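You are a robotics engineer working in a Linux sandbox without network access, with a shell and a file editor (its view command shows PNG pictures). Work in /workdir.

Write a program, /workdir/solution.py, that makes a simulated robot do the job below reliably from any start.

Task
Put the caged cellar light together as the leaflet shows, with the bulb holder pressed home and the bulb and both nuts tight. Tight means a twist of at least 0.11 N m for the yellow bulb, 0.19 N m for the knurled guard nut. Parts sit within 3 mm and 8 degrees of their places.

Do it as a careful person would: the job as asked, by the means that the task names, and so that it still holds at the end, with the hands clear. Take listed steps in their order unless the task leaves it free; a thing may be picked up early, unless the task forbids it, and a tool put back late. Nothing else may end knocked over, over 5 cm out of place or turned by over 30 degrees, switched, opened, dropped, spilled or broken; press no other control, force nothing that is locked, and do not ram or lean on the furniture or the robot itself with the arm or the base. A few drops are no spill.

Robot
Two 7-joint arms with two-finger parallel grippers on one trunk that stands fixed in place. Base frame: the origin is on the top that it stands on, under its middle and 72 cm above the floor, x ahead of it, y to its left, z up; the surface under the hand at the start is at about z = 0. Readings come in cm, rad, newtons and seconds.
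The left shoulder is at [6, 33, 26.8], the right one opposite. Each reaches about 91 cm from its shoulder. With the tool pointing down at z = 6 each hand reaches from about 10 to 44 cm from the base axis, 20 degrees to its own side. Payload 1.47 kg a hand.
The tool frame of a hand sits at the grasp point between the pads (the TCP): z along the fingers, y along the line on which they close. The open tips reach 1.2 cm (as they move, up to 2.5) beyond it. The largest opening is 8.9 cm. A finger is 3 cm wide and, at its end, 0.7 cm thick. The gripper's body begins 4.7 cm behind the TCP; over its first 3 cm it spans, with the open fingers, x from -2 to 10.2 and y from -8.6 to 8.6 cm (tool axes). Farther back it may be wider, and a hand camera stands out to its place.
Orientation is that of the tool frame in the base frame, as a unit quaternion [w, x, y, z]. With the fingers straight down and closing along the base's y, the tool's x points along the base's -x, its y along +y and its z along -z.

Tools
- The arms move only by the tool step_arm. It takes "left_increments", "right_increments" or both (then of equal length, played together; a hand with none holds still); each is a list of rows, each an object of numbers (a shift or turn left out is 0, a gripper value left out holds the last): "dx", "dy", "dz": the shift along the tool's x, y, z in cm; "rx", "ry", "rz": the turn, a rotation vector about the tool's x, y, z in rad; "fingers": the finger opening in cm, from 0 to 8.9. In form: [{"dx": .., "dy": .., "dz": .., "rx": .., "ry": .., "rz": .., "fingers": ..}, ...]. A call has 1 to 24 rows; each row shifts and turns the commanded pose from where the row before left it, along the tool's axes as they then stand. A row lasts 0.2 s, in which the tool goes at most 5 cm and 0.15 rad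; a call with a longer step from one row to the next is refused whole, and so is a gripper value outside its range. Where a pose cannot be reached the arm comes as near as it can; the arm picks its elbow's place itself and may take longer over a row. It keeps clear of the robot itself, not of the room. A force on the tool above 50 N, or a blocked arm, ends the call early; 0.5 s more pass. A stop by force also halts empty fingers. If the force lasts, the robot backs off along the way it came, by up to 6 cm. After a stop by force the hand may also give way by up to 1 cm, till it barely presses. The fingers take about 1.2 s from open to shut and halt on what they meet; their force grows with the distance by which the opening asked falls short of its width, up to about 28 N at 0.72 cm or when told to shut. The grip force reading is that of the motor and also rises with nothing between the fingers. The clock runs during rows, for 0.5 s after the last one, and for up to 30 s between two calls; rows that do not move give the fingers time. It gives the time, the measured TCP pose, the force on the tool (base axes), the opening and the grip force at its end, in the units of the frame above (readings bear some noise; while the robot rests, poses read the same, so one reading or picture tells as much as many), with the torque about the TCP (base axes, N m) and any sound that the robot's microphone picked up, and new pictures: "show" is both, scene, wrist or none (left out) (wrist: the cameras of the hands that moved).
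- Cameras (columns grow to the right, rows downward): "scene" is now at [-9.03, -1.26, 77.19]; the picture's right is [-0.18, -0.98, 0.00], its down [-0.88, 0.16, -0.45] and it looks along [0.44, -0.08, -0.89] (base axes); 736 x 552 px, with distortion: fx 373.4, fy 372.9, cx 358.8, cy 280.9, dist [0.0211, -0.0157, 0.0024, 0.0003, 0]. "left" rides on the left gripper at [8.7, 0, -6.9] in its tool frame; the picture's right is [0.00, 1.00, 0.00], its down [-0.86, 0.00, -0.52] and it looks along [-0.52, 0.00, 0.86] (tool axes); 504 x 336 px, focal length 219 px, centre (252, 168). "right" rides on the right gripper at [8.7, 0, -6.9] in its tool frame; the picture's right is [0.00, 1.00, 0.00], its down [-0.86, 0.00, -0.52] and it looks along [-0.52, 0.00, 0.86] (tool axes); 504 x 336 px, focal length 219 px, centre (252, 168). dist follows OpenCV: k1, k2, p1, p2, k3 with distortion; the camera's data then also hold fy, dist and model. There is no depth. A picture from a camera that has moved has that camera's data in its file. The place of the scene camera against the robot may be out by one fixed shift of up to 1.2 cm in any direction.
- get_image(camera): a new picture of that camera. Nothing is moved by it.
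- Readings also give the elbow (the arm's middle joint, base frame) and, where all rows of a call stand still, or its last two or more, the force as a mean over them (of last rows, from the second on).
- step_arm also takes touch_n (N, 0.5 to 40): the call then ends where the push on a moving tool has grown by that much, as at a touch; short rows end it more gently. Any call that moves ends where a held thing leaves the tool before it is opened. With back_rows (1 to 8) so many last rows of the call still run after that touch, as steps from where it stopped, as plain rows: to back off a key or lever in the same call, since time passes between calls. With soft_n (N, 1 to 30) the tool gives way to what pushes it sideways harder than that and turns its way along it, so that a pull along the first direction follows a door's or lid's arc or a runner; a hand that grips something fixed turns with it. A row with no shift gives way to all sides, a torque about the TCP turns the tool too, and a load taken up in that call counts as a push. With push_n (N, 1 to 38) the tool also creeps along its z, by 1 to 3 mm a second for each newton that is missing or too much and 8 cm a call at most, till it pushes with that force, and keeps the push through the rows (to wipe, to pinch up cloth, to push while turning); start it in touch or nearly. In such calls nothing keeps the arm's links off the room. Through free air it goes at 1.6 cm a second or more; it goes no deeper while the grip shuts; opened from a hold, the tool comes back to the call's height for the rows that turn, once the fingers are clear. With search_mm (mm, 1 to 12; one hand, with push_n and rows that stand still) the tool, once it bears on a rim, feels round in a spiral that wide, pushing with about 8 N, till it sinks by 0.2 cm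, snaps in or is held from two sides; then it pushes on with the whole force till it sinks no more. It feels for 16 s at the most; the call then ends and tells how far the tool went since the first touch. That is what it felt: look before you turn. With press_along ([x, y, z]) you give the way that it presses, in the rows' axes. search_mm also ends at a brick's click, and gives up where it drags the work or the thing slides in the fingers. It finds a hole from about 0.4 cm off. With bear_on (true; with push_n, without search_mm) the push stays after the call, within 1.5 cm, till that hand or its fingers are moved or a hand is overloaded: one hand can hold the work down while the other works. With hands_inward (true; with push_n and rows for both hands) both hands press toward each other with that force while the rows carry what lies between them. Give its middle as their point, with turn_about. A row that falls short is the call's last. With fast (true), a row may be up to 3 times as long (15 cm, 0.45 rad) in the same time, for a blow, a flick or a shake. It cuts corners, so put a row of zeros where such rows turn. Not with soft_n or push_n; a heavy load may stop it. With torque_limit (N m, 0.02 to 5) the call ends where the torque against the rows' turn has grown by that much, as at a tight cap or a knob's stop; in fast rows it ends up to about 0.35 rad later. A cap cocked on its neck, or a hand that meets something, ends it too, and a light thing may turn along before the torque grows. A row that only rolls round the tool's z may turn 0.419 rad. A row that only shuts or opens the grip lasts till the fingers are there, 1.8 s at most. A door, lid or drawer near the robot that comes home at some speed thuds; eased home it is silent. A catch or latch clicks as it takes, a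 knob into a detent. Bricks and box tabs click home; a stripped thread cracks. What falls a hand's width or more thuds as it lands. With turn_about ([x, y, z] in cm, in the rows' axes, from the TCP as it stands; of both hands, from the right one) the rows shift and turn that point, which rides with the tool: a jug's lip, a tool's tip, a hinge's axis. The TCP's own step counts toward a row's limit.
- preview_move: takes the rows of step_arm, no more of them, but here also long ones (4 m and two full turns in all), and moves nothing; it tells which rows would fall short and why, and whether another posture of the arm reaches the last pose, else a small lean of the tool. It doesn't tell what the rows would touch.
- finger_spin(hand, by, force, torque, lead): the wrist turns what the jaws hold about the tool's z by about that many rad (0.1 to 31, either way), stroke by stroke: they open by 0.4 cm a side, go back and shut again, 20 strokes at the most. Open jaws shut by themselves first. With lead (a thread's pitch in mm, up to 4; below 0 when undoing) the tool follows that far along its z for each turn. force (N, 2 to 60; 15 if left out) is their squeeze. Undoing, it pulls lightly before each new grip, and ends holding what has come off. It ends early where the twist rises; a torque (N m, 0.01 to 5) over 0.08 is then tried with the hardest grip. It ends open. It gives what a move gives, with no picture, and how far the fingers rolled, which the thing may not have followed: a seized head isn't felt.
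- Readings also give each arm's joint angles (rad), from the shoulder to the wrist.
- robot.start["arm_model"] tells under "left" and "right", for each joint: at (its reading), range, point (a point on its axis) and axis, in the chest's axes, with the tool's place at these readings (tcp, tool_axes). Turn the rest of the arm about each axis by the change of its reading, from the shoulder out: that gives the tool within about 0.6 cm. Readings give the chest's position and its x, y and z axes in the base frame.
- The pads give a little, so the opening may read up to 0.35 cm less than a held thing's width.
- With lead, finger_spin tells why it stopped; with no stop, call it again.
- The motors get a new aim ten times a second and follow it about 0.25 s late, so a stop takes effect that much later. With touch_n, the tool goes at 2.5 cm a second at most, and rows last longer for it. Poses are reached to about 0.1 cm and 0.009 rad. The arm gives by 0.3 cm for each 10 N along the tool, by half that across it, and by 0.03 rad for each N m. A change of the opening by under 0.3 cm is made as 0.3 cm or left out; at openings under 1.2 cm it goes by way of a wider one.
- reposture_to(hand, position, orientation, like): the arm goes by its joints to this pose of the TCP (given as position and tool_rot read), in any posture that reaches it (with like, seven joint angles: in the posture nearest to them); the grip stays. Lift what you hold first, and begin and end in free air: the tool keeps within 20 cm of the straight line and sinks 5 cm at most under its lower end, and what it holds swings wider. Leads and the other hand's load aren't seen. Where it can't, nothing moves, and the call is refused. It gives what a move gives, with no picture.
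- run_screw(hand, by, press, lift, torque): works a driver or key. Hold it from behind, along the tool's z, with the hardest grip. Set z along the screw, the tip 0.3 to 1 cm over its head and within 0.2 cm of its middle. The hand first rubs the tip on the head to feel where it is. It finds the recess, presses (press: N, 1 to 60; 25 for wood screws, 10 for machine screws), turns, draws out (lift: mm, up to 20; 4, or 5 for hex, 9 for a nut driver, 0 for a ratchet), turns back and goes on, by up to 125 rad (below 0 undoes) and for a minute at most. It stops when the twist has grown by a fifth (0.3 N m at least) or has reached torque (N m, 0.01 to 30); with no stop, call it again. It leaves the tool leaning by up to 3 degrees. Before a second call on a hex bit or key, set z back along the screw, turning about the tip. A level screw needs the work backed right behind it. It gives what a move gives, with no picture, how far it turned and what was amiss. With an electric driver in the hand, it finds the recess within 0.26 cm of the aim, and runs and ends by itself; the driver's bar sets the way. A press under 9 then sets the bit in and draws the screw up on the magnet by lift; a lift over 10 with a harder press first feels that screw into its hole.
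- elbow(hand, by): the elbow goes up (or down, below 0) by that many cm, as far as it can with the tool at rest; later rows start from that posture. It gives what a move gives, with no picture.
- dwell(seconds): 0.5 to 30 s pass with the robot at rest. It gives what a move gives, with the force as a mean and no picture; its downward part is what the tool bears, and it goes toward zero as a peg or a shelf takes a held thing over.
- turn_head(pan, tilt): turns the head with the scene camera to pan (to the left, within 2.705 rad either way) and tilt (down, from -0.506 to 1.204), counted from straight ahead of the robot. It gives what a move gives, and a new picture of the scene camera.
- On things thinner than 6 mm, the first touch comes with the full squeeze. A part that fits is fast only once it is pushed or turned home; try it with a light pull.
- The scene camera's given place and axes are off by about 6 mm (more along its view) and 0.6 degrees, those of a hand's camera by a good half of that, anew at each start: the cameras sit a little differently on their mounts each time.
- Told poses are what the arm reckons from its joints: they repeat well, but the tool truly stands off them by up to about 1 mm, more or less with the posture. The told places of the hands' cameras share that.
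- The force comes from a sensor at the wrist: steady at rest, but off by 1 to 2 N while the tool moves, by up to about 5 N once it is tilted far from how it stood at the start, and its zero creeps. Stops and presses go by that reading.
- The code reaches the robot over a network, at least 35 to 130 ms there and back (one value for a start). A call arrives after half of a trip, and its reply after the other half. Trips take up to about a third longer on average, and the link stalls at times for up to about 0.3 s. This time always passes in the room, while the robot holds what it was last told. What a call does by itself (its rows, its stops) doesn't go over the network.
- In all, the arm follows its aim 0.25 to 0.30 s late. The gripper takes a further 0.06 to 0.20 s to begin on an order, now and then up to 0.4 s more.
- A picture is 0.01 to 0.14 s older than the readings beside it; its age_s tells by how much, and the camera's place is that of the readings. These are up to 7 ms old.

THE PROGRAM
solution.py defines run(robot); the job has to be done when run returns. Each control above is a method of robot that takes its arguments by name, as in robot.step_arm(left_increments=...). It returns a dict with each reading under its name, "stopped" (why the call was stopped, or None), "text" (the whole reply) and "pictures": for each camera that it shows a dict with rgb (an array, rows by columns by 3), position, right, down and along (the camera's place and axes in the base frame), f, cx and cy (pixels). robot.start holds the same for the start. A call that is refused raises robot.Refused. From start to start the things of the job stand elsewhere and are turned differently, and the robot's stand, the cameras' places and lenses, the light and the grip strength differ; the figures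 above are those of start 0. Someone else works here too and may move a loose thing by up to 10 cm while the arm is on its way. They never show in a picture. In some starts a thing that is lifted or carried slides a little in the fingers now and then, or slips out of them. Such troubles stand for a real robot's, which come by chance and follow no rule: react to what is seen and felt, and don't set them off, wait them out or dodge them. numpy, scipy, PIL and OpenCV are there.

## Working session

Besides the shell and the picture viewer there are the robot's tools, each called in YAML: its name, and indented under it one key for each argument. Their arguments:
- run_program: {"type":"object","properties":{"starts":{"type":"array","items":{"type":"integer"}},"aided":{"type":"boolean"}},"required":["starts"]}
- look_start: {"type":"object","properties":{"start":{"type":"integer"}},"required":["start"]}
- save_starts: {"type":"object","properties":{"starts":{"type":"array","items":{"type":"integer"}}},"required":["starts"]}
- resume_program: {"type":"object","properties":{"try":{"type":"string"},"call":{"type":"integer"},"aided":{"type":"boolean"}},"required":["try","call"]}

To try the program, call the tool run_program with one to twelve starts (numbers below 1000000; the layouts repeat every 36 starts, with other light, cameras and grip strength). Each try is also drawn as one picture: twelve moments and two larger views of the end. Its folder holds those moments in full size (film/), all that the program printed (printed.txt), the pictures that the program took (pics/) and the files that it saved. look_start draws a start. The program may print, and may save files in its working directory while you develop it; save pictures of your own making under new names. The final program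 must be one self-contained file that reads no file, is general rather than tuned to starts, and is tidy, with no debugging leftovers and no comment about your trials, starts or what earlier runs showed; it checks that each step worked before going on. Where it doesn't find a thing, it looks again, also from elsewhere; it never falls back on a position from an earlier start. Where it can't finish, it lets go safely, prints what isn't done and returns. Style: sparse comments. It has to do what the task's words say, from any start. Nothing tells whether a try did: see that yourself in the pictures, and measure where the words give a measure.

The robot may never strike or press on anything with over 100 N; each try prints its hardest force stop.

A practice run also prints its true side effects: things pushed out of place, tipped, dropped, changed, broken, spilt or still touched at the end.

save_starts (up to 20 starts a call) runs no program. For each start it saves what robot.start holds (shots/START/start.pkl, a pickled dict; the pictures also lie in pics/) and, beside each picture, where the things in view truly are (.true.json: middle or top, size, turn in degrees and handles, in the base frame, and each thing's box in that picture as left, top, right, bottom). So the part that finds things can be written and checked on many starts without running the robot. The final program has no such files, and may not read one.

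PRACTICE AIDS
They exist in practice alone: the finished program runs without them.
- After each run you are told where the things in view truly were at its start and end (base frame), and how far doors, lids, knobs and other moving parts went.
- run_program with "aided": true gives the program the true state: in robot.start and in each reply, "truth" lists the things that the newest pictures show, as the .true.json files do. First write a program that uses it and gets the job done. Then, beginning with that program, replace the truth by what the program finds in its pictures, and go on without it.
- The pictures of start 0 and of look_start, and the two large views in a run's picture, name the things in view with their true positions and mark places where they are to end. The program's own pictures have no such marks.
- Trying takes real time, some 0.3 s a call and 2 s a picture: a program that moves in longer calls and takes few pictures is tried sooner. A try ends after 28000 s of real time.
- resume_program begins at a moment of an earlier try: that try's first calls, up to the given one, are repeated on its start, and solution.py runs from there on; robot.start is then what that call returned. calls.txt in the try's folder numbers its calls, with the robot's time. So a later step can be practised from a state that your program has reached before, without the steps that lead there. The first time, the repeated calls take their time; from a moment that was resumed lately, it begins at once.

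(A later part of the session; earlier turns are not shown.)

```bash
cd /workdir && cat src/c_kinematics.py src/d_vision.py dev/hooks.py dev/r1.py dev/build.py dev/t_plan.py dev/t_ref.py
```

```text
from b_models import *  # build: drop


class Linkage:
    """Kinematics of one arm, for many postures at once."""
    RADII = np.array([6.3, 6.3, 6.5, 7.5, 6.0, 5.5, 5.5, 5.5, 6.8, 4.8, 4.8, 5.3])

    def __init__(self, model, chest):
        self.rest, self.range = np.array(model['at']), np.array(model['range'])
        self.points, self.axes = apply(chest, model['point']), unit(np.array(model['axis']) @ chest[:3, :3].T)
        u, _, v = np.linalg.svd(np.array(model['tool_axes']).T)
        self.tool = chest @ pose(model['tcp'], u @ v)
        self.cross = np.array([np.cross(np.eye(3), a) for a in self.axes])
        self.shoulder = self.points[1]
        self.column = Thing(Shape([rod(6.5, 0, self.shoulder[2] + 6)]), pose(self.shoulder * (1, 1, 0)))
        rng = np.random.default_rng(0)
        stock = rng.uniform((0, -1.3, -1.1, 0.3, -2.7, -1.3, 0), (0, 1.3, 1.1, 3.0, 2.7, 2.7, 0), (30000, 7))
        T = self.chain(stock)[2]
        self.stock = stock[(T[:, 2, 2] < 0.3) & (T[:, 2, 3] > -3) & (T[:, 2, 3] < 50)]
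        self.stock_bearings, self.stock_keys = self.keys(self.chain(self.stock)[2])

    def chain(self, q):
        """Joint points, joint axes and tool poses for postures q."""
        a = (np.atleast_2d(q) - self.rest)[..., None, None]
        turns = np.eye(3) + np.sin(a) * self.cross + (1 - np.cos(a)) * (self.cross @ self.cross)
        points, axes = np.empty((2, len(a), 7, 3))
        R, p = turns[:, 0], self.points[0]
        points[:, 0], axes[:, 0] = p, self.axes[0]
        for k in range(1, 7):
            p = p + R @ (self.points[k] - self.points[k - 1])
            points[:, k], axes[:, k] = p, R @ self.axes[k]
            R = R @ turns[:, k]
        return points, axes, poses(p + R @ (self.tool[:3, 3] - self.points[6]), R @ self.tool[:3, :3])

    def balls(self, q):
        """Centres of the spheres that cover the links, and the tool poses."""
        points, axes, T = self.chain(q)
        shoulder, top, elbow, wrist = points[:, 1], points[:, 2], points[:, 3], points[:, 5]
        forearm = axes[:, 4] * np.sum(axes[:, 4] * (wrist - elbow), 1, keepdims=True)
        return np.stack([*(shoulder + s * (top - shoulder) for s in (0.3, 0.6, 0.85)), elbow,
                         *(wrist - s * forearm for s in (0.8, 0.6, 0.4, 0.2, 0)),
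                         *(T[:, :3, 3] - back * T[:, :3, 2] for back in (26, 21.5, 17.5))], 1), T

    def keys(self, T):
        """The bearing of each pose from the shoulder, and what is left of the pose without it and the roll."""
        p, z = T[:, :3, 3] - 20 * T[:, :3, 2] - self.shoulder, T[:, :3, 2]
        bearing = np.arctan2(p[:, 1], p[:, 0])
        c, s = np.cos(bearing), np.sin(bearing)
        return bearing, np.c_[np.hypot(p[:, 0], p[:, 1]) / 20, p[:, 2] / 20,
                              c * z[:, 0] + s * z[:, 1], c * z[:, 1] - s * z[:, 0], z[:, 2]]

    def seeds(self, goals, count):
        """For each goal, postures that nearly reach it."""
        bearings, keys = self.keys(goals)
        gaps = (self.stock_keys ** 2).sum(1) - 2 * keys @ self.stock_keys.T
        nearest = np.argpartition(gaps, count, 1)[:, :count]
        q = self.stock[nearest]
        q[..., 0] = wrapped((bearings[:, None] - self.stock_bearings[nearest]) * self.axes[0, 2])
        q, goals = q.reshape(-1, 7), np.repeat(goals, count, 0)
        _, axes, T = self.chain(q)
        now, wanted = T[:, :3, 0], goals[:, :3, 0]
        q[:, 6] = np.arctan2(np.sum(np.cross(now, wanted) * axes[:, 6], 1), np.sum(now * wanted, 1))
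        return np.clip(q, *self.range.T).reshape(-1, count, 7)

    def solve(self, goals, seeds, rounds=20, margin=0.08):
        """Postures near the seeds that reach the goal poses, and which of them do."""
        q = np.array(np.atleast_2d(seeds), float)
        goals = np.broadcast_to(goals, (len(q), 4, 4))
        low, high = self.range[:, 0] + margin, self.range[:, 1] - margin
        done, live = np.zeros(len(q), bool), np.arange(len(q))
        while len(live) and rounds:
            rounds -= 1
            points, axes, T = self.chain(q[live])
            miss = np.c_[(goals[live, :3, 3] - T[:, :3, 3]) / 30,
                         Rotation.from_matrix(goals[live, :3, :3] @ T[:, :3, :3].transpose(0, 2, 1)).as_rotvec()]
            size = np.linalg.norm(miss, axis=1)
            far = size > 5e-4
            done[live[~far]] = True
            live, miss, size = live[far], miss[far], size[far]
            J = np.concatenate([np.cross(axes, T[:, None, :3, 3] - points) / 30, axes], 2)[far]
            free = np.clip(np.minimum(q[live] - low, high - q[live]) / 0.4, 0.03, 1)[..., None]
            A = J.transpose(0, 2, 1) @ (J * free) + (1e-4 + 0.02 * size ** 2)[:, None, None] * np.eye(6)
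            step = (J * free @ np.linalg.solve(A, miss[..., None]))[..., 0]
            step *= 0.7 / np.abs(step).max(1, keepdims=True, initial=0.7)
            q[live] = np.clip(q[live] + step, low, high)
        return q, done

    def strain(self, q):
        """How awkward the postures are: joints near their ends, the elbow low or swung out."""
        spare = np.minimum(q - self.range[:, 0], self.range[:, 1] - q)
        return 5 * (np.maximum(0.55 - spare, 0) ** 2).sum(-1) + 0.25 * q[:, 1] ** 2 + 0.15 * q[:, 2] ** 2
from c_kinematics import *  # build: drop

BINS = 8


class Mount:
    """How a camera really sits on its hand, against what is told, and how it renders the table's grey."""
    SLACK = 0.35, 0.35, 0.7, 0.006, 0.006, 0.006

    def __init__(self):
        self.offset, self.grey = np.zeros(6), (0.0, 0.0)


class View:
    """A picture, with the parts of the robot that stood in its way."""

    def __init__(self, shot, mount, tool, width, blockers):
        self.rgb, self.mount, self.tool, self.width = np.asarray(shot['rgb']), mount, tool, width
        self.blockers = [Thing(hand(width)[0], tool), *blockers]
        self.image = cv2.GaussianBlur(self.rgb.astype(np.float32), (0, 0), 0.7)
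        red, green, blue = cv2.split(np.log(cv2.GaussianBlur(self.image, (0, 0), 0.9) + 8))
        self.hues = np.dstack([red - green, 2.2 * green - 1.2 * red - blue])
        u, _, v = np.linalg.svd(np.array([shot['right'], shot['down'], shot['along']]).T)
        self.told, self.focus = pose(shot['position'], u @ v), shot['f']
        self.centre, self.size = np.array([shot['cx'], shot['cy']]) - 0.5, np.array(self.rgb.shape[1::-1])
        self.maps, self.offset, self.corrected = {}, None, None

    @property
    def T(self):
        if self.offset is not self.mount.offset:
            self.offset, self.corrected = self.mount.offset, nudged(self.told, self.mount.offset)
        return self.corrected

    @property
    def eye(self):
        return self.T[:3, 3]

    def glass_image(self):
        """The picture with its tint brought out, in which glass has an outline and shadows have little."""
        return np.dstack([0.5 * self.image, 250 * np.clip(self.hues[..., 1] - self.mount.grey[1], -0.04, 0.14)])

    def project(self, points):
        q = local(self.T, points)
        return q[..., :2] / np.maximum(q[..., 2:], 0.1) * self.focus + self.centre

    def shows(self, points, others=()):
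        pixels, eye = self.project(points), self.eye
        seen = ((pixels > 3) & (pixels < self.size - 4)).all(1)
        for thing in [*self.blockers, *others]:
            if seen.any() and thing.T is not None:
                seen[seen] = ~thing.hides(points[seen], eye)
        return seen

    def normals(self, points, tangents):
        return unit(self.project(points + 0.01 * tangents) - self.project(points))[:, ::-1] * (1, -1)

    def outline(self, thing, others):
        """The edge points of a thing that are in sight, and their normals in the picture."""
        points, tangents = thing.edges(self.eye)
        seen = self.shows(points, [thing, *(t for t in others if t is not thing)])
        return points[seen], self.normals(points[seen], tangents[seen])

    def pad_outline(self):
        points, tangents = pad_edges(self.width)
        points = apply(self.tool, points)
        return points, self.normals(points, tangents @ self.tool[:3, :3].T)

    def sample(self, image, pixels):
        pixels = np.asarray(pixels, np.float32)
        return cv2.remap(image, pixels[..., 0], pixels[..., 1], cv2.INTER_LINEAR, borderMode=cv2.BORDER_REPLICATE)

    def nearest_edges(self, points, normals, reach, glass=False):
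        """How far along each normal the likeliest edge lies, and how clear it is."""
        steps = np.arange(-reach - 1, reach + 1.01, 0.5)
        lines = self.project(points)[:, None] + steps[:, None] * normals[:, None]
        aside = 1.2 * normals[:, None, ::-1] * (1, -1)
        left, middle, right = (self.sample(self.glass_image if glass else self.image, lines + k * aside)
                               for k in (-1, 0, 1))
        profile = (left + middle + right) / 3
        slope = np.linalg.norm(profile[:, 2:] - profile[:, :-2], axis=2)
        skew = np.linalg.norm(right - left, axis=2)[:, 2:-2] / 2.4
        before, here, after = slope[:, :-2], slope[:, 1:-1], slope[:, 2:]
        strength = np.maximum(here - 1.5 * skew - (0.7 if glass else 1.5), 0)
        strength = (here >= before) * (here > after) * strength / (strength + (2 if glass else 5))
        best = np.arange(len(points)), (strength * np.exp(-(steps[2:-2] / reach) ** 2 * 1.4)).argmax(1)
        bend = np.minimum(before - 2 * here + after, -1e-6)[best]
        return steps[2:-2][best[1]] + np.clip(0.25 * (before - after)[best] / bend, -0.25, 0.25), strength[best]

    def edge_map(self, spread, glass):
        """For each direction, how much more of an edge there is near each pixel than in other directions."""
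        if (spread, glass) not in self.maps:
            image = 1.5 * self.glass_image if glass else self.image
            du, dv = (cv2.Sobel(image, -1, *order) / 8 for order in ((1, 0), (0, 1)))
            double = (du ** 2 - dv ** 2 + 2j * du * dv).sum(2)
            slope, direction = np.sqrt(np.abs(double)), np.angle(double) / 2
            grid = np.dstack(np.meshgrid(*map(np.arange, self.size)))
            across = np.dstack([np.cos(direction), np.sin(direction)])
            crest = (slope >= self.sample(slope, grid + across)) & (slope >= self.sample(slope, grid - across))
            strength = np.maximum(slope - 2.5, 0)
            strength = crest * strength / (strength + 4)
            disc = cv2.getStructuringElement(cv2.MORPH_ELLIPSE, (2 * spread + 1,) * 2)
            maps = []
            for k in range(BINS):
                aligned = strength * np.maximum(np.cos(2 * (direction - np.pi * k / BINS)), 0) ** 3
                maps.append(cv2.GaussianBlur(cv2.dilate(aligned.astype(np.float32), disc), (0, 0), 0.5 * spread))
            self.maps[spread, glass] = np.pad(maps - 0.6 * np.mean(maps, 0), ((0, 0), (1, 1), (1, 1))).astype(np.float16)
        return self.maps[spread, glass]

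    def colour_map(self, colour):
        if (colour, self.mount.grey) not in self.maps:
            hues, (low, high) = self.hues - self.mount.grey, np.transpose(colour[:2])
            inside = np.minimum(hues - low, high - hues).min(2)
            self.maps[colour, self.mount.grey] = np.pad(np.clip(0.5 + inside / colour[2], 0, 1), 1)[None].astype(np.float16)
        return self.maps[colour, self.mount.grey]

    def answers(self, maps, layers, points, shifts):
        """The mean of the maps at the points, for each shift of them."""
        T = self.T
        a, b = local(T, points).T.astype(np.float32), (shifts @ T[:3, :3]).T.astype(np.float32)
        scale = np.float32(self.focus) / np.maximum(a[2] + b[2, :, None], 1)
        u, v = (np.clip((a[k] + b[k, :, None]) * scale + np.float32(self.centre[k] + 1.5), 0, self.size[k] + 1)
                .astype(np.int32) for k in (0, 1))
        return maps.take((layers * maps.shape[1] + v) * maps.shape[2] + u).mean(1, dtype=np.float32)

    def edge_answers(self, thing, shifts, spread, count=48):
        points, tangents = thing.edges(self.eye)
        some = np.linspace(0, len(points) - 1, min(len(points), 2 * count)).astype(int)
        some = some[~thing.hides(points[some], self.eye)]
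        some = some[::max(1, round(len(some) / count))]
        normals = self.normals(points[some], tangents[some])
        bins = np.round(np.arctan2(normals[:, 1], normals[:, 0]) / np.pi * BINS).astype(np.int32) % BINS
        return self.answers(self.edge_map(spread, thing.shape.clear), bins, points[some], shifts)

    def colour_answers(self, thing, shifts):
        """How much more of its colour there is on the thing than around it."""
        shape, maps = thing.shape, self.colour_map(thing.shape.colour)
        return (self.answers(maps, 0, apply(thing.T, shape.paint), shifts)
                - self.answers(maps, 0, apply(thing.T, shape.halo(local(thing.T, self.eye))), shifts))


class Unknown:
    """Things whose common pose is to be fitted: how far it may be off along and about the axes of a frame."""

    def __init__(self, things, slack, frame=None):
        self.things, self.slack = things, np.array(slack, float)
        self.frame = pose(things[0].middle) if frame is None else frame
        self.starts, self.step = [inverse(self.frame) @ thing.T for thing in things], np.zeros(6)

    def update(self, change):
        self.step += change
        for thing, start in zip(self.things, self.starts):
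            thing.T = nudged(self.frame, self.step) @ start


def fit(unknowns, views, others=(), reaches=(5, 4, 3, 2, 2), calibrate=False):
    """Moves the things, and on request the camera mounts, until their edges lie on those in the pictures."""
    mounts = list(dict.fromkeys(view.mount for view in views)) if calibrate else []
    targets = [(i, thing) for i, unknown in enumerate(unknowns) for thing in unknown.things]
    others = list(dict.fromkeys([*others, *(thing for _, thing in targets)]))
    first_mount, first_view = 6 * len(unknowns), 6 * (len(unknowns) + len(mounts))
    slack = np.concatenate([*(u.slack for u in unknowns), *[Mount.SLACK] * len(mounts), np.full(3 * len(views), 0.03)])
    for reach in reaches:
        rows, misses, weights = [], [], []
        for (i, thing), (j, view) in itertools.product(targets + [(0, None)] * calibrate, enumerate(views)):
            points, normals = view.outline(thing, others) if thing else view.pad_outline()
            if len(points) < 4:
                continue
            miss, weight = view.nearest_edges(points, normals, reach, thing and thing.shape.clear)
            T = view.T
            q = local(T, points)
            pull = np.c_[normals, -(normals * q[:, :2]).sum(1) / q[:, 2]] * view.focus / q[:, 2:]
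            J = np.zeros((len(points), len(slack)))
            if thing:
                frame, step = unknowns[i].frame, unknowns[i].step
                own = pull @ T[:3, :3].T @ frame[:3, :3]
                J[:, 6 * i:6 * i + 6] = np.c_[own, np.cross(local(frame, points) - step[:3], own)]
< truncated lines 269-328 >
...en] - middle)
                seen[chosen] += 1
    return total / seen
import pickle as _pk, time as _tm, traceback as _tb
np.set_printoptions(precision=2,suppress=True,linewidth=200)
_LOG=open('log.txt','w')
def log(*a): print(*a,file=_LOG,flush=True)
class Proxy:
    def __init__(s,r,n=0): s._r=r; s.n=n; s.start=r.start; s.Refused=r.Refused; s.last=r.start
    def __getattr__(s,name):
        f=getattr(s._r,name)
        def g(**k):
            s.n+=1
            try: r=f(**k)
            except s._r.Refused as e: log('  #%d %s REFUSED %s'%(s.n,name,e)); raise
            if name=='get_image': return r
            s.last=r
            h=k.get('hand') or ('left' if 'left_increments' in k else 'right'); rows=k.get(h+'_increments',[])
            o={a:(np.round(b,2).tolist()) for a,b in k.items() if a not in('hand','position','orientation','like') and 'incr' not in a}
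            extra=[l for l in r['text'].split('\n') if 'heard' in l or 'reach' in l or 'search' in l or 'sank' in l]
            log('  #%d t%.0f %s %s %s'%(s.n,r['t'],name[:6],h[0],len(rows) or ''),o or '',np.array(r[h+'_position']),'F',np.array(r[h+'_ft_force']).round(1),'Tz %.3f'%r[h+'_wrist_torque'][2],'w',r[h+'_width'],('STOP '+r['stopped']) if r['stopped'] else '',*extra)
            return r
        return g
_N=[0]
def draw(tag,things,views,others,focus,rad,size=300):
    ims=[]
    for v in views:
        pts=np.concatenate([v.project(v.outline(t,[*things,*others])[0]) for t in things])
        c=v.project(np.array(focus,float)); h=rad*v.focus/max(local(v.T,focus)[2],3)
        k=size/2/h; A=np.array([[-k,0,size/2+k*c[0]],[0,-k,size/2+k*c[1]]])
        im=cv2.warpAffine(np.ascontiguousarray(v.rgb[...,::-1]),A,(size,size),flags=cv2.INTER_CUBIC); raw=im.copy()
        for p in np.clip(pts@A[:,:2].T+A[:,2],-9,9999): cv2.circle(im,tuple((p*4).astype(int)),3,(0,255,0),-1,cv2.LINE_AA,2)
        ims.append(np.r_[im,raw])
    if ims: _N[0]+=1; cv2.imwrite('o%03d_%s.jpg'%(_N[0],tag.replace(' ','_')),np.concatenate(ims,1),[cv2.IMWRITE_JPEG_QUALITY,90]); return 'o%03d'%_N[0]
def tl(T): return '%s tilt %.1f yaw %.1f'%(T[:3,3],angle(T[:3,2],Z),heading(T[:,0]))
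def wrap(cls,name,after=None):
    f=getattr(cls,name)
    def g(self,*a,**k):
        t0=_tm.process_time(); r=f(self,*a,**k)
        if after: after(self,r,*a,**k)
        return r
    setattr(cls,name,g)
_V=[]
wrap(Arm,'picture',lambda s,r:(_V.append(r),_V.__delitem__(slice(0,-3))))
def _loc(s,views,part): log('LOCATED',part.name,tl(part.T),'like %.2f'%likeness(part,views,s.known),draw('loc '+part.name,[part],views,s.known,part.middle,part.size*1.5+.5),'cpu %.0f'%_tm.process_time())
wrap(Rig,'locate',_loc)
def _sight(s,r,arm,watcher=None,base=False):
    p=arm.held; vs=_V[-2:] if watcher else _V[-1:]; rel=inverse(s.base.T@p.seat)@p.T
    log('SIGHT',p.name,'rel',tl(rel),'grip',arm.grip[:3,3],'like',np.array([likeness(p,[v],s.known) for v in vs]),'base',s.base.T[:3,3],'%.1f'%heading(s.base.T[:,0]),np.array([agreement(s.base,[v],s.known) for v in vs]),
        draw('sight '+p.name,[p]+(s.assembly.things if base else []),vs,s.known,p.middle,p.size*1.3+2.5))
wrap(Job,'sight',_sight)
wrap(Rig,'find_parts',lambda s,r,*a,**k:log('FOUND',*['\n    %s %s'%(p.name,None if p.T is None else tl(p.T)) for p in s.loose],'cpu %.0f'%_tm.process_time()))
_search=search
def search(part,centre,reach,*a):
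    T,sc=_search(part,centre,reach,*a); log('search',part.name,reach,None if T is None else tl(T),'%.2f'%sc); return T,sc
_plan=plan_carry
def plan_carry(rig,part):
    p,final=_plan(rig,part); log('PLAN',part.name,p.arm.side,'cost %.1f gap %.1f'%(p.cost,p.gap),'tilts %.0f %.0f'%(angle(-p.pick[1][:3,2],Z),angle(-p.place[1][:3,2],Z)),'final' if final else 'rest '+tl(p.there.T),'cpu %.0f'%_tm.process_time()); return p,final
_fit=fit
_chk=Job.check_seat
def _check(s,part,views):
    global fit
    def ff(*a,**k):
        _fit(*a,**k); log('SEAT',part.name,tl(inverse(s.base.T@part.seat)@part.T),'like %.2f'%likeness(part,views,s.known),draw('seat '+part.name,[part]+s.assembly.things,views,s.known,part.middle,part.size*1.3+2.5))
    fit=ff
    try: _chk(s,part,views)
    finally: fit=_fit
Job.check_seat=_check
_tinit=Trouble.__init__
Trouble.__init__=lambda s,m:(log('TROUBLE',m),_tinit(s,m))[1]
def snapshot(job,tag):
    _pk.dump(dict(n=job.robot.n,things=[t.T for t in job.things[:6]],parts=[(p.T,p.seat,p.seated,p.done) for p in job.parts],mounts=[(a.mount.offset,a.mount.grey) for a in job.arms]),open('snap_%s.pkl'%tag.replace(' ','_'),'wb')); log('SNAP',tag,'call',job.robot.n)
def restore(job,path):
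    d=_pk.load(open(path,'rb')); job.robot.n=0
    for t,T in zip(job.things,d['things']): t.T=T
    for p,v in zip(job.parts,d['parts']): p.T,_,p.seated,p.done=v; p.seat=v[1] if p.seated else p.seat
    for a,(o,g) in zip(job.arms,d['mounts']): a.mount.offset,a.mount.grey=o,g
    job.canopy=Thing(Shape(hull=[LOOSE_ROOM]),job.board.T)
def run(robot):
    job=Job(Proxy(robot))
    try:
        job.explore(); snapshot(job,'explored')
        for part in job.parts[:3]:
            job.mount(part); snapshot(job,part.name)
    except Exception: log(_tb.format_exc()); print('EXC')
"""build.py [dev files...]: concatenates src into solution.py; dev files are appended."""
import sys,glob,re
parts=sorted(glob.glob('/workdir/src/[a-z]_*.py'))+sys.argv[1:]
out=[]
for p in parts:
    t=''.join(l for l in open(p) if '# build: drop' not in l).strip('\n')
    out.append(t)
open('/workdir/solution.py','w').write('\n\n\n'.join(out)+'\n')
from t_ref import *
from g_grasps import *
NAMES=dict(zip(['porcelain bulb holder','copper collar','yellow bulb','globe gasket','glass globe','wire guard'],range(6)))
def world(s):
    rig,first,views,tr,board,base,others=setup(s); ps=light_parts(); k=6
    for n,t in refs(s):
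        if n in NAMES: ps[NAMES[n]].T=t.T
        else: ps[k].T=t.T; k+=1
    ps[0].T=pose(ps[0].T[:3,3])
    lf=[t for t in pickle.load(open(f'/workdir/dev/cache/leaf{s}.pkl','rb'))]
    rig.table=rig.things[0]; rig.board,rig.base=board,base
    rig.things+=[board,base,Thing(SURROUNDINGS,board.T),Thing(LEAFLET,lf[0]),*ps]
    return rig,ps
if __name__=='__main__':
  for s in map(int,sys.argv[1:]):
    rig,ps=world(s); txt=[]; t0=time.time()
    for p in ps:
        for _ in range(3):
            try: pl,final=plan_carry(rig,p)
            except Trouble as e: txt.append(p.name[:4]+' NONE'); break
            txt.append('%s %s%d/%d c%.1f%s'%(p.name[:4],pl.arm.side[0],angle(-pl.pick[1][:3,2],Z),angle(-pl.place[1][:3,2],Z),pl.cost,' g%.1f'%pl.gap if pl.gap else '')+('' if final else ' ->'))
            if final: break
            p.T=pl.there.T
        p.T=rig.base.T@p.seat
        if p.name=='bulb': p.T=shifted(p.T,(0,0,-.48))
    print(s,' | '.join(txt),'%.0fs'%(time.time()-t0),flush=True)
from data import *
CAGE=Shape([rod(1.1,11.4,13)],GUARD.bodies[2:],[circle(3.13,.4,count=30)],[Wires([circle(3.55,z,count=24) for z in(4,8.1)],0.13)])
SH={'copper collar':COLLAR,'yellow bulb':BULB,'glass globe':GLOBE,'wire guard':GUARD,'knurled guard nut':NUT,'globe gasket':GASKET,'porcelain bulb holder':HOLDER}
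def setup(s):
    rig,first,views,tr=load(s); cal=pickle.load(open(f'/workdir/dev/cache/cal{s}.pkl','rb'))
    for a,o in zip(rig.arms,cal[2]): a.mount.offset=o
    board,base=Thing(BOARD,cal[0]),Thing(BASE,cal[1]); others=rig.things+[board,base]+[a.linkage.column for a in rig.arms]
    return rig,first,views,tr,board,base,others
def refs(s): return [(n,Thing(SH[n],T)) for n,T in pickle.load(open(f'/workdir/dev/cache/ref{s}.pkl','rb'))]
if __name__=='__main__':
  for s in map(int,sys.argv[1:]):
    rig,first,views,tr,board,base,others=setup(s); out=[]; txt=[]
    for name,shape in SH.items():
        for u in tr.get(name,[]):
            c=np.array(u['centre']); tilt=u['tilt']; cand=[]
            places=c+np.array(list(itertools.product((-.3,0,.3),repeat=3)))
            sights=[v.shows(places+(0,0,1),others) for v in views]
            for az in (range(0,360,10 if shape is not GUARD else 30) if tilt>1 else [0]):
                for sp in (range(0,180,6) if shape is GUARD else [0]):
                    R=turn(Z,az)@turn(Y,tilt)@turn(Z,sp); S=sweep(shape,R,places,views,sights,2); cand.append((S.max(),R,places[S.argmax()]))
            res=[]
            for sc,R,p in sorted(cand,key=lambda c:-c[0])[:4]:
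                t=Thing(shape,pose(p-R@shape.middle,R)); fit([Unknown(t,(.2,.2,.15,.1,.1,.1))],views,others,(3,3,2,2)); res.append((agreement(t,views,others),t))
            a,t=max(res,key=lambda r:r[0]); out.append((name,t.T)); txt.append('%s %.2f e%.1f t%d/%d'%(name[-5:],a,norm(t.middle-c),angle(t.axis,Z),tilt))
    pickle.dump(out,open(f'cache/ref{s}.pkl','wb')); print(s,' | '.join(txt),flush=True)
```

```bash
cd /workdir && sed -n 168,240p src/d_vision.py; cat runs/016*/log.txt | cut -c1-220 | sed -n 1,140p
```

```text
                continue
            miss, weight = view.nearest_edges(points, normals, reach, thing and thing.shape.clear)
            T = view.T
            q = local(T, points)
            pull = np.c_[normals, -(normals * q[:, :2]).sum(1) / q[:, 2]] * view.focus / q[:, 2:]
            J = np.zeros((len(points), len(slack)))
            if thing:
                frame, step = unknowns[i].frame, unknowns[i].step
                own = pull @ T[:3, :3].T @ frame[:3, :3]
                J[:, 6 * i:6 * i + 6] = np.c_[own, np.cross(local(frame, points) - step[:3], own)]
                J[:, first_view + 3 * j:first_view + 3 * j + 3] = pull
            if calibrate:
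                k = first_mount + 6 * mounts.index(view.mount)
                J[:, k:k + 6] = -np.c_[pull, np.cross(q, pull)]
            rows.append(J), misses.append(miss), weights.append(weight)
        if not rows:
            return
        J, miss, weight = map(np.concatenate, (rows, misses, weights))
        now = np.concatenate([*(u.step for u in unknowns), *(m.offset for m in mounts), np.zeros(3 * len(views))])
        change = np.zeros(len(slack))
        for _ in range(5):
            trust = weight / (1 + ((miss - J @ change) / (0.3 * reach)) ** 2) / (0.5 * reach) ** 2
            change = np.linalg.solve(J.T @ (J * trust[:, None]) + np.diag(slack ** -2),
                                     J.T @ (trust * miss) - now / slack ** 2)
        for i, unknown in enumerate(unknowns):
            unknown.update(change[6 * i:6 * i + 6])
        for k, mount in enumerate(mounts):
            mount.offset = mount.offset + change[first_mount + 6 * k:first_mount + 6 * k + 6]


def agreement(thing, views, others=()):
    """The share of the thing's visible edges that the pictures bear out."""
    found, count = 0.0, 15
    for view in views:
        points, normals = view.outline(thing, others)
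        if len(points):
            miss, strength = view.nearest_edges(points, normals, 2, thing.shape.clear)
            found, count = found + (strength * np.exp(-miss ** 2 / 1.5)).sum(), count + len(points)
    return found / count


def contrast(thing, views, others=()):
    """The share of the thing that shows its colour, less that of its surroundings."""
    others, found, count = [t for t in others if t is not thing], 0.0, 0.2
    for view in views:
        seen = view.shows(apply(thing.T, thing.shape.paint), others).mean() ** 2
        found, count = found + seen * view.colour_answers(thing, np.zeros((1, 3)))[0], count + seen
    return found / count


def likeness(thing, views, others=()):
    edges = agreement(thing, views, others)
    return (edges + 0.7 * contrast(thing, views, others)) / 2 if thing.shape.colour else edges


def sweep(shape, R, places, views, sights, grid):
    """How well the shape matches the pictures in attitude R with its middle at each of the places."""
    total, seen = np.zeros(len(places)), np.full(len(places), 0.7)
    _, tiles = np.unique(np.floor(places[:, :2] / 14) @ (100, 1), return_inverse=True)
    for tile in range(tiles.max() + 1):
        index = np.flatnonzero(tiles == tile)
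        middle = places[index].mean(0)
        model = Thing(shape, pose(middle - R @ shape.middle, R))
        for view, sight in zip(views, sights):
            chosen = index[sight[index]]
            if len(chosen):
                spread = int(np.clip(round(0.85 * grid * view.focus / norm(view.eye - middle)), 2, 6))
                total[chosen] += view.edge_answers(model, places[chosen] - middle, spread)
                if shape.colour:
                    total[chosen] += 0.5 * view.colour_answers(model, places[chosen] - middle)
                seen[chosen] += 1
    return total / seen
  #1 t3 repost r   [ 28.04 -50.    38.02] F [-0.1  0.2  0.3] Tz -0.010 w 8.88 
  #2 t5 repost l   [30.61  8.67 24.62] F [ 0.3 -0.3 -0.2] Tz 0.000 w 8.88 
  #4 t11 repost l   [24.13  2.66 24.69] F [ 0.2 -0.4 -0.1] Tz 0.000 w 8.88 
  #6 t13 repost l   [30.33 -5.4  21.86] F [-0.2 -0.1  0.3] Tz 0.000 w 8.88 
  #8 t14 repost l   [32.86 -8.38 22.64] F [-0.2  0.   0.1] Tz -0.010 w 8.88 
  #10 t20 repost l   [28.02 50.04 38.03] F [ 0.1 -0.3 -0.3] Tz 0.000 w 8.88 
  #11 t24 repost r   [ 32.55 -34.23  26.7 ] F [-0.2 -0.2  0.4] Tz -0.010 w 8.88 
  #13 t25 repost r   [ 32.41 -29.39  22.48] F [-0.5  0.   1.6] Tz 0.040 w 8.88 
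  #15 t27 repost r   [ 30.11 -13.19  22.69] F [-0.6 -0.3  0.2] Tz -0.030 w 8.88 
  #17 t29 repost r   [ 32.91 -13.66  22.63] F [-0.1  0.1  0.4] Tz -0.010 w 8.88 
search bulb holder (26, 37) [ 36.28 -26.11   3.29] tilt 0.4 yaw -0.0 0.63
search collar (26, 37) [ 43.68 -23.62   0.07] tilt 0.5 yaw 144.2 0.54
search bulb (26, 37) [ 42.71 -33.84   1.22] tilt 82.0 yaw -90.0 0.51
search gasket (26, 37) [26.26 13.78  1.96] tilt 0.4 yaw 0.0 0.63
search globe (26, 37) [16.42 -1.93  0.08] tilt 0.9 yaw 119.9 0.44
search guard (26, 37) [36.08  8.98  1.29] tilt 0.1 yaw -0.1 0.43
search left nut (26, 37) [ 22.63 -42.85   0.13] tilt 2.3 yaw 119.6 0.56
search right nut (26, 37) [ 37.56 -40.64   1.31] tilt 3.7 yaw -121.4 0.53
FOUND 
    bulb holder [ 36.28 -26.11   3.29] tilt 0.4 yaw -0.0 
    collar [ 43.68 -23.62   0.07] tilt 0.5 yaw 144.2 
    bulb [ 42.71 -33.84   1.22] tilt 82.0 yaw -90.0 
    gasket [26.26 13.78  1.96] tilt 0.4 yaw 0.0 
    globe [16.42 -1.93  0.08] tilt 0.9 yaw 119.9 
    guard [36.08  8.98  1.29] tilt 0.1 yaw -0.1 
    left nut [ 22.63 -42.85   0.13] tilt 2.3 yaw 119.6 
    right nut [ 37.56 -40.64   1.31] tilt 3.7 yaw -121.4 cpu 40
SNAP explored call 18
  #19 t61 repost r   [ 35.84 -28.54  20.49] F [0.1 0.1 0.2] Tz -0.010 w 8.88 
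  #21 t66 repost r   [ 37.11 -26.88  20.05] F [-0.4 -0.5  0.3] Tz -0.030 w 8.88 
  #22 t66 repost r   [ 37.11 -26.85  15.06] F [ 0.  -0.3  0.6] Tz -0.020 w 8.88 
  #24 t70 repost r   [ 37.05 -26.79  20.1 ] F [ 0.1 -0.4  0.3] Tz -0.020 w 8.88 
  #25 t74 repost r   [ 37.35 -26.09  17.57] F [0.  0.3 0.2] Tz 0.010 w 8.88 
  #26 t75 repost r   [ 37.35 -26.1   15.01] F [ 0.2 -0.1  0.3] Tz 0.000 w 8.88 
search bulb holder 2 [ 36.26 -26.02   3.23] tilt 0.8 yaw -20.0 0.65
LOCATED bulb holder [ 36.26 -26.04   3.2 ] tilt 0.0 yaw -20.0 like 0.64 o001 cpu 46
PLAN bulb holder right cost 0.7 gap 0.0 tilts 0 0 final cpu 47
  #28 t78 repost r   [ 37.36 -26.07  17.47] F [ 0.1 -0.2  0.1] Tz 0.000 w 8.88 
  #29 t80 step_a r 1  [ 37.28 -26.07  17.45] F [-0.2 -0.3  0. ] Tz 0.000 w 5.2 
  #30 t80 repost r   [ 37.24 -26.02  19.98] F [-0.2 -0.2  0.1] Tz 0.000 w 5.2 
  #31 t81 repost r   [ 36.25 -26.07  20.23] F [-0.2  0.2  0.2] Tz 0.010 w 5.2 
  #32 t82 repost r   [ 36.23 -26.    12.71] F [-0.2 -0.4  0.4] Tz 0.010 w 5.2 
  #34 t85 step_a r 8 {'touch_n': 6} [ 36.32 -26.08   7.9 ] F [-0.2 -0.2  0.3] Tz 0.000 w 5.2 
  #35 t87 step_a r 4 {'touch_n': 6} [ 36.27 -26.02   6.73] F [ 0.3 -0.1  0.2] Tz 0.010 w 5.2 
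  #36 t88 step_a r 1  [ 36.28 -26.02   6.75] F [ 0.2 -0.2  0.5] Tz 0.010 w 3.52 
  #37 t90 step_a r 5  [ 36.28 -26.01   8.76] F [ 0.   0.  -0.4] Tz 0.010 w 3.52 
  #38 t91 step_a r 5  [ 36.29 -26.03  12.76] F [-0.5 -0.3 -0.7] Tz 0.000 w 3.52 
SIGHT bulb holder rel [  5.22 -14.93   3.66] tilt 1.4 yaw -19.9 grip [-0.17  0.06  3.58] like [0.48] base [ 31.25 -11.06   0.01] -0.0 [0.24] o002
  #40 t92 repost r   [ 36.32 -26.06  22.76] F [ 0.1  0.2 -0.3] Tz 0.010 w 3.52 
  #41 t94 repost r   [ 31.18 -10.98  22.76] F [-0.2  0.1 -0.2] Tz 0.010 w 3.52 
  #42 t95 repost r   [ 31.19 -11.07  12.72] F [ 0.1  0.3 -0.3] Tz 0.000 w 3.52 
  #43 t102 repost l   [29.21  0.57 21.34] F [-0.1  0.6  0. ] Tz -0.010 w 8.88 
SIGHT bulb holder rel [ 0.   -0.07  3.72] tilt 1.9 yaw 1.1 grip [-0.03  0.    3.46] like [0.42 0.31] base [ 31.23 -11.01   0.07] 0.1 [0.55 0.61] o003
  #46 t104 step_a r 4 {'touch_n': 6} [ 31.31 -10.9   10.72] F [-0.1 -0.1 -0.5] Tz 0.000 w 3.52 
SIGHT bulb holder rel [ 0.03 -0.02  1.69] tilt 0.3 yaw 0.3 grip [0.   0.   3.45] like [0.4  0.34] base [ 31.23 -10.98   0.09] 0.1 [0.53 0.57] o004
  #49 t106 step_a r 5 {'touch_n': 6} [ 31.29 -10.9   10.16] F [-0.2 -0.2  0.9] Tz 0.010 w 3.52 STOP stopped in row 5 (right hand): the force on the tool changed by as much as was asked; the commanded pose now lies on the
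  #50 t123 step_a r 6 {'push_n': 7, 'press_along': [-0.03, 0.02, 1.0], 'search_mm': 3} [ 31.16 -11.01  10.03] F [ 1.5 -4.4 10.2] Tz -0.010 w 3.52 
  #51 t124 step_a r 1  [ 31.11 -10.95  10.05] F [ 3.4 -1.7  2. ] Tz -0.010 w 3.52 
  #52 t125 step_a r 2 {'touch_n': 6} [ 31.11 -10.93  10.05] F [ 2.4 -0.7  2.4] Tz -0.010 w 3.52 STOP stopped in row 2 (right hand): the force on the tool changed by as much as was asked; the commanded pose now lies on th
  #53 t126 step_a r 1  [ 30.95 -10.94  10.09] F [-0.5 -0.6  1.8] Tz 0.000 w 3.52 
  #54 t127 step_a r 2  [ 30.98 -10.88  10.74] F [ 0.2 -0.5 -0.2] Tz -0.010 w 3.52 
SIGHT bulb holder rel [0.03 0.2  1.75] tilt 1.3 yaw -0.5 grip [-0.01 -0.01  3.4 ] like [0.42 0.34] base [ 30.92 -11.2    0.09] 1.3 [0.55 0.57] o005
  #57 t128 step_a r 1 {'touch_n': 6} [ 31.06 -11.13  10.69] F [ 0.  -0.1 -0.8] Tz 0.000 w 3.52 
SIGHT bulb holder rel [0.08 0.03 1.73] tilt 1.3 yaw 0.7 grip [-0.03 -0.01  3.37] like [0.39 0.35] base [ 30.93 -11.21   0.09] 1.3 [0.53 0.58] o006
  #60 t130 step_a r 1 {'touch_n': 6} [ 31.04 -11.13  10.75] F [ 0.2  0.2 -0.3] Tz -0.010 w 3.52 
SIGHT bulb holder rel [-0.04 -0.01  1.83] tilt 0.8 yaw 0.4 grip [-0.01 -0.02  3.33] like [0.42 0.46] base [ 30.93 -11.21   0.09] 1.3 [0.51 0.57] o007
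  #63 t132 step_a r 5 {'touch_n': 6} [ 31.06 -11.08  10.09] F [0.4 0.1 0. ] Tz -0.020 w 3.52 STOP stopped in row 5 (right hand): the force on the tool changed by as much as was asked; the commanded pose now lies on the r
  #64 t149 step_a r 6 {'push_n': 7, 'press_along': [-0.06, 0.01, 1.0], 'search_mm': 3} [ 31.   -11.24  10.06] F [0.8 2.3 6.1] Tz -0.030 w 3.52 
  #65 t150 step_a r 1  [ 30.96 -11.38  10.04] F [-0.2  1.4  4.2] Tz 0.010 w 3.52 
  #66 t151 step_a r 3 {'touch_n': 6} [ 30.92 -11.44  10.04] F [-0.3 -0.5  3.3] Tz 0.010 w 3.52 STOP stopped in row 3 (right hand): the force on the tool changed by as much as was asked; the commanded pose now lies on the
  #67 t152 step_a r 1  [ 30.91 -11.36  10.07] F [ 0.2  0.1 -0.4] Tz -0.010 w 3.52 
  #68 t153 step_a r 2  [ 30.87 -11.38  10.76] F [-0.1  0.  -0.3] Tz 0.000 w 3.52 
SIGHT bulb holder rel [-0.12 -0.21  1.84] tilt 1.3 yaw 0.5 grip [-0.06 -0.01  3.33] like [0.42 0.39] base [ 30.89 -11.23   0.09] 1.3 [0.55 0.57] o008
  #71 t154 step_a r 1 {'touch_n': 6} [ 31.09 -11.07  10.69] F [ 0.1 -0.2  0.3] Tz 0.010 w 3.52 
SIGHT bulb holder rel [0.06 0.02 1.75] tilt 0.5 yaw 0.7 grip [-0.09 -0.02  3.35] like [0.42 0.44] base [ 30.9  -11.23   0.1 ] 1.3 [0.51 0.56] o009
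  #74 t156 step_a r 1 {'touch_n': 6} [ 31.05 -11.17  10.76] F [-0.4 -0.4 -0.5] Tz 0.020 w 3.52 
SIGHT bulb holder rel [ 0.04 -0.08  1.79] tilt 0.6 yaw -0.1 grip [-0.08 -0.03  3.39] like [0.45 0.37] base [ 30.9  -11.24   0.09] 1.3 [0.54 0.57] o010
  #77 t158 step_a r 1 {'touch_n': 6} [ 30.89 -11.17  10.89] F [-0.2 -0.2 -0.2] Tz 0.010 w 3.52 
SIGHT bulb holder rel [-0.08  0.01  1.91] tilt 0.5 yaw 0.2 grip [-0.11  0.01  3.38] like [0.44 0.42] base [ 30.89 -11.24   0.1 ] 1.3 [0.53 0.57] o011
  #80 t159 step_a r 1 {'touch_n': 6} [ 31.01 -11.14  10.82] F [ 0.2 -0.3 -0.5] Tz 0.010 w 3.52 
SIGHT bulb holder rel [-0.    0.01  1.82] tilt 0.5 yaw 0.4 grip [-0.1  -0.01  3.41] like [0.45 0.38] base [ 30.89 -11.23   0.1 ] 1.3 [0.52 0.55] o012
  #83 t161 step_a r 5 {'touch_n': 6} [ 31.09 -11.1   10.04] F [-0.4 -0.4  1.3] Tz 0.010 w 3.52 STOP stopped in row 5 (right hand): the force on the tool changed by as much as was asked; the commanded pose now lies on the
  #84 t178 step_a r 6 {'push_n': 7, 'press_along': [-0.07, 0.01, 1.0], 'search_mm': 3} [ 31.4  -11.07  10.04] F [-0.3  2.3  5.9] Tz 0.010 w 3.52 
  #85 t179 step_a r 1  [ 31.38 -11.22  10.04] F [0.  0.7 1.2] Tz 0.010 w 3.52 
  #86 t180 step_a r 2 {'touch_n': 6} [ 31.34 -11.26  10.04] F [-0.8 -0.6  1.5] Tz 0.000 w 3.52 STOP stopped in row 2 (right hand): the force on the tool changed by as much as was asked; the commanded pose now lies on the
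  #87 t181 step_a r 2  [ 31.31 -11.19  10.7 ] F [ 0.2  0.  -0.3] Tz 0.010 w 3.52 
SIGHT bulb holder rel [ 0.32 -0.06  1.69] tilt 0.4 yaw 0.2 grip [-0.11 -0.04  3.41] like [0.47 0.34] base [ 30.89 -11.24   0.1 ] 1.4 [0.53 0.56] o013
  #90 t183 step_a r 1 {'touch_n': 6} [ 31.02 -11.14  10.66] F [ 0.   0.  -0.1] Tz 0.010 w 3.52 
SIGHT bulb holder rel [0.02 0.01 1.69] tilt 0.4 yaw 0.2 grip [-0.07 -0.03  3.37] like [0.45 0.42] base [ 30.89 -11.25   0.1 ] 1.4 [0.53 0.54] o014
  #93 t185 step_a r 4  [ 30.98 -11.12  12.77] F [ 0.5 -0.1 -0.4] Tz 0.020 w 3.52 
TROUBLE the bulb holder does not go to its seat
  #94 t187 repost l   [41.49 31.36 35.31] F [ 0.1 -0.3 -0.6] Tz 0.000 w 8.88 
  #95 t190 repost l   [27.98 50.   37.98] F [ 0.  -0.4 -0.6] Tz -0.010 w 8.88 
  #96 t191 repost r   [ 31.01 -11.11  22.77] F [ 0.2 -0.1 -0.5] Tz 0.010 w 3.52 
  #97 t192 repost r   [ 36.27 -26.08  22.72] F [-0.1  0.2 -0.2] Tz 0.000 w 3.52 
  #98 t193 repost r   [ 36.22 -26.06  12.71] F [-0.1  0.4 -0.2] Tz 0.010 w 3.52 
SIGHT bulb holder rel [  5.27 -14.95   3.6 ] tilt 5.0 yaw -16.8 grip [-0.27  0.03  3.48] like [0.49] base [ 30.89 -11.25   0.1 ] 1.4 [0.47] o015
  #100 t198 step_a r 20 {'touch_n': 5} [ 36.16 -26.04   7.52] F [-0.9  0.3 -0.5] Tz 0.000 w 3.52 STOP stopped in row 19 (right hand): the force on the tool changed by as much as was asked; the commanded pose now lies on 
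  #101 t199 step_a r 1  [ 36.27 -26.06   7.65] F [ 0.3 -0.2  0.5] Tz 0.020 w 4.24 
  #102 t200 step_a r 1  [ 36.27 -26.06   7.64] F [ 0.  -0.4  0.5] Tz 0.010 w 5.24 
  #103 t202 step_a r 4 {'touch_n': 8} [ 36.25 -26.06   9.08] F [-0.4  0.   0.4] Tz 0.000 w 5.24 
  #104 t203 step_a r 5  [ 36.22 -26.1   13.56] F [0.  0.2 0.3] Tz 0.010 w 5.24 
Traceback (most recent call last):
  File "solution.py", line 1741, in run
    job.mount(part); snapshot(job,part.name)
    ~~~~~~~~~^^^^^^
  File "solution.py", line 1648, in mount
    self.seat(plan, part)
    ~~~~~~~~~^^^^^^^^^^^^
  File "solution.py", line 1628, in seat
    raise Trouble(f'the {part.name} does not go to its seat')
<run_path>.Trouble: the bulb holder does not go to its seat
```

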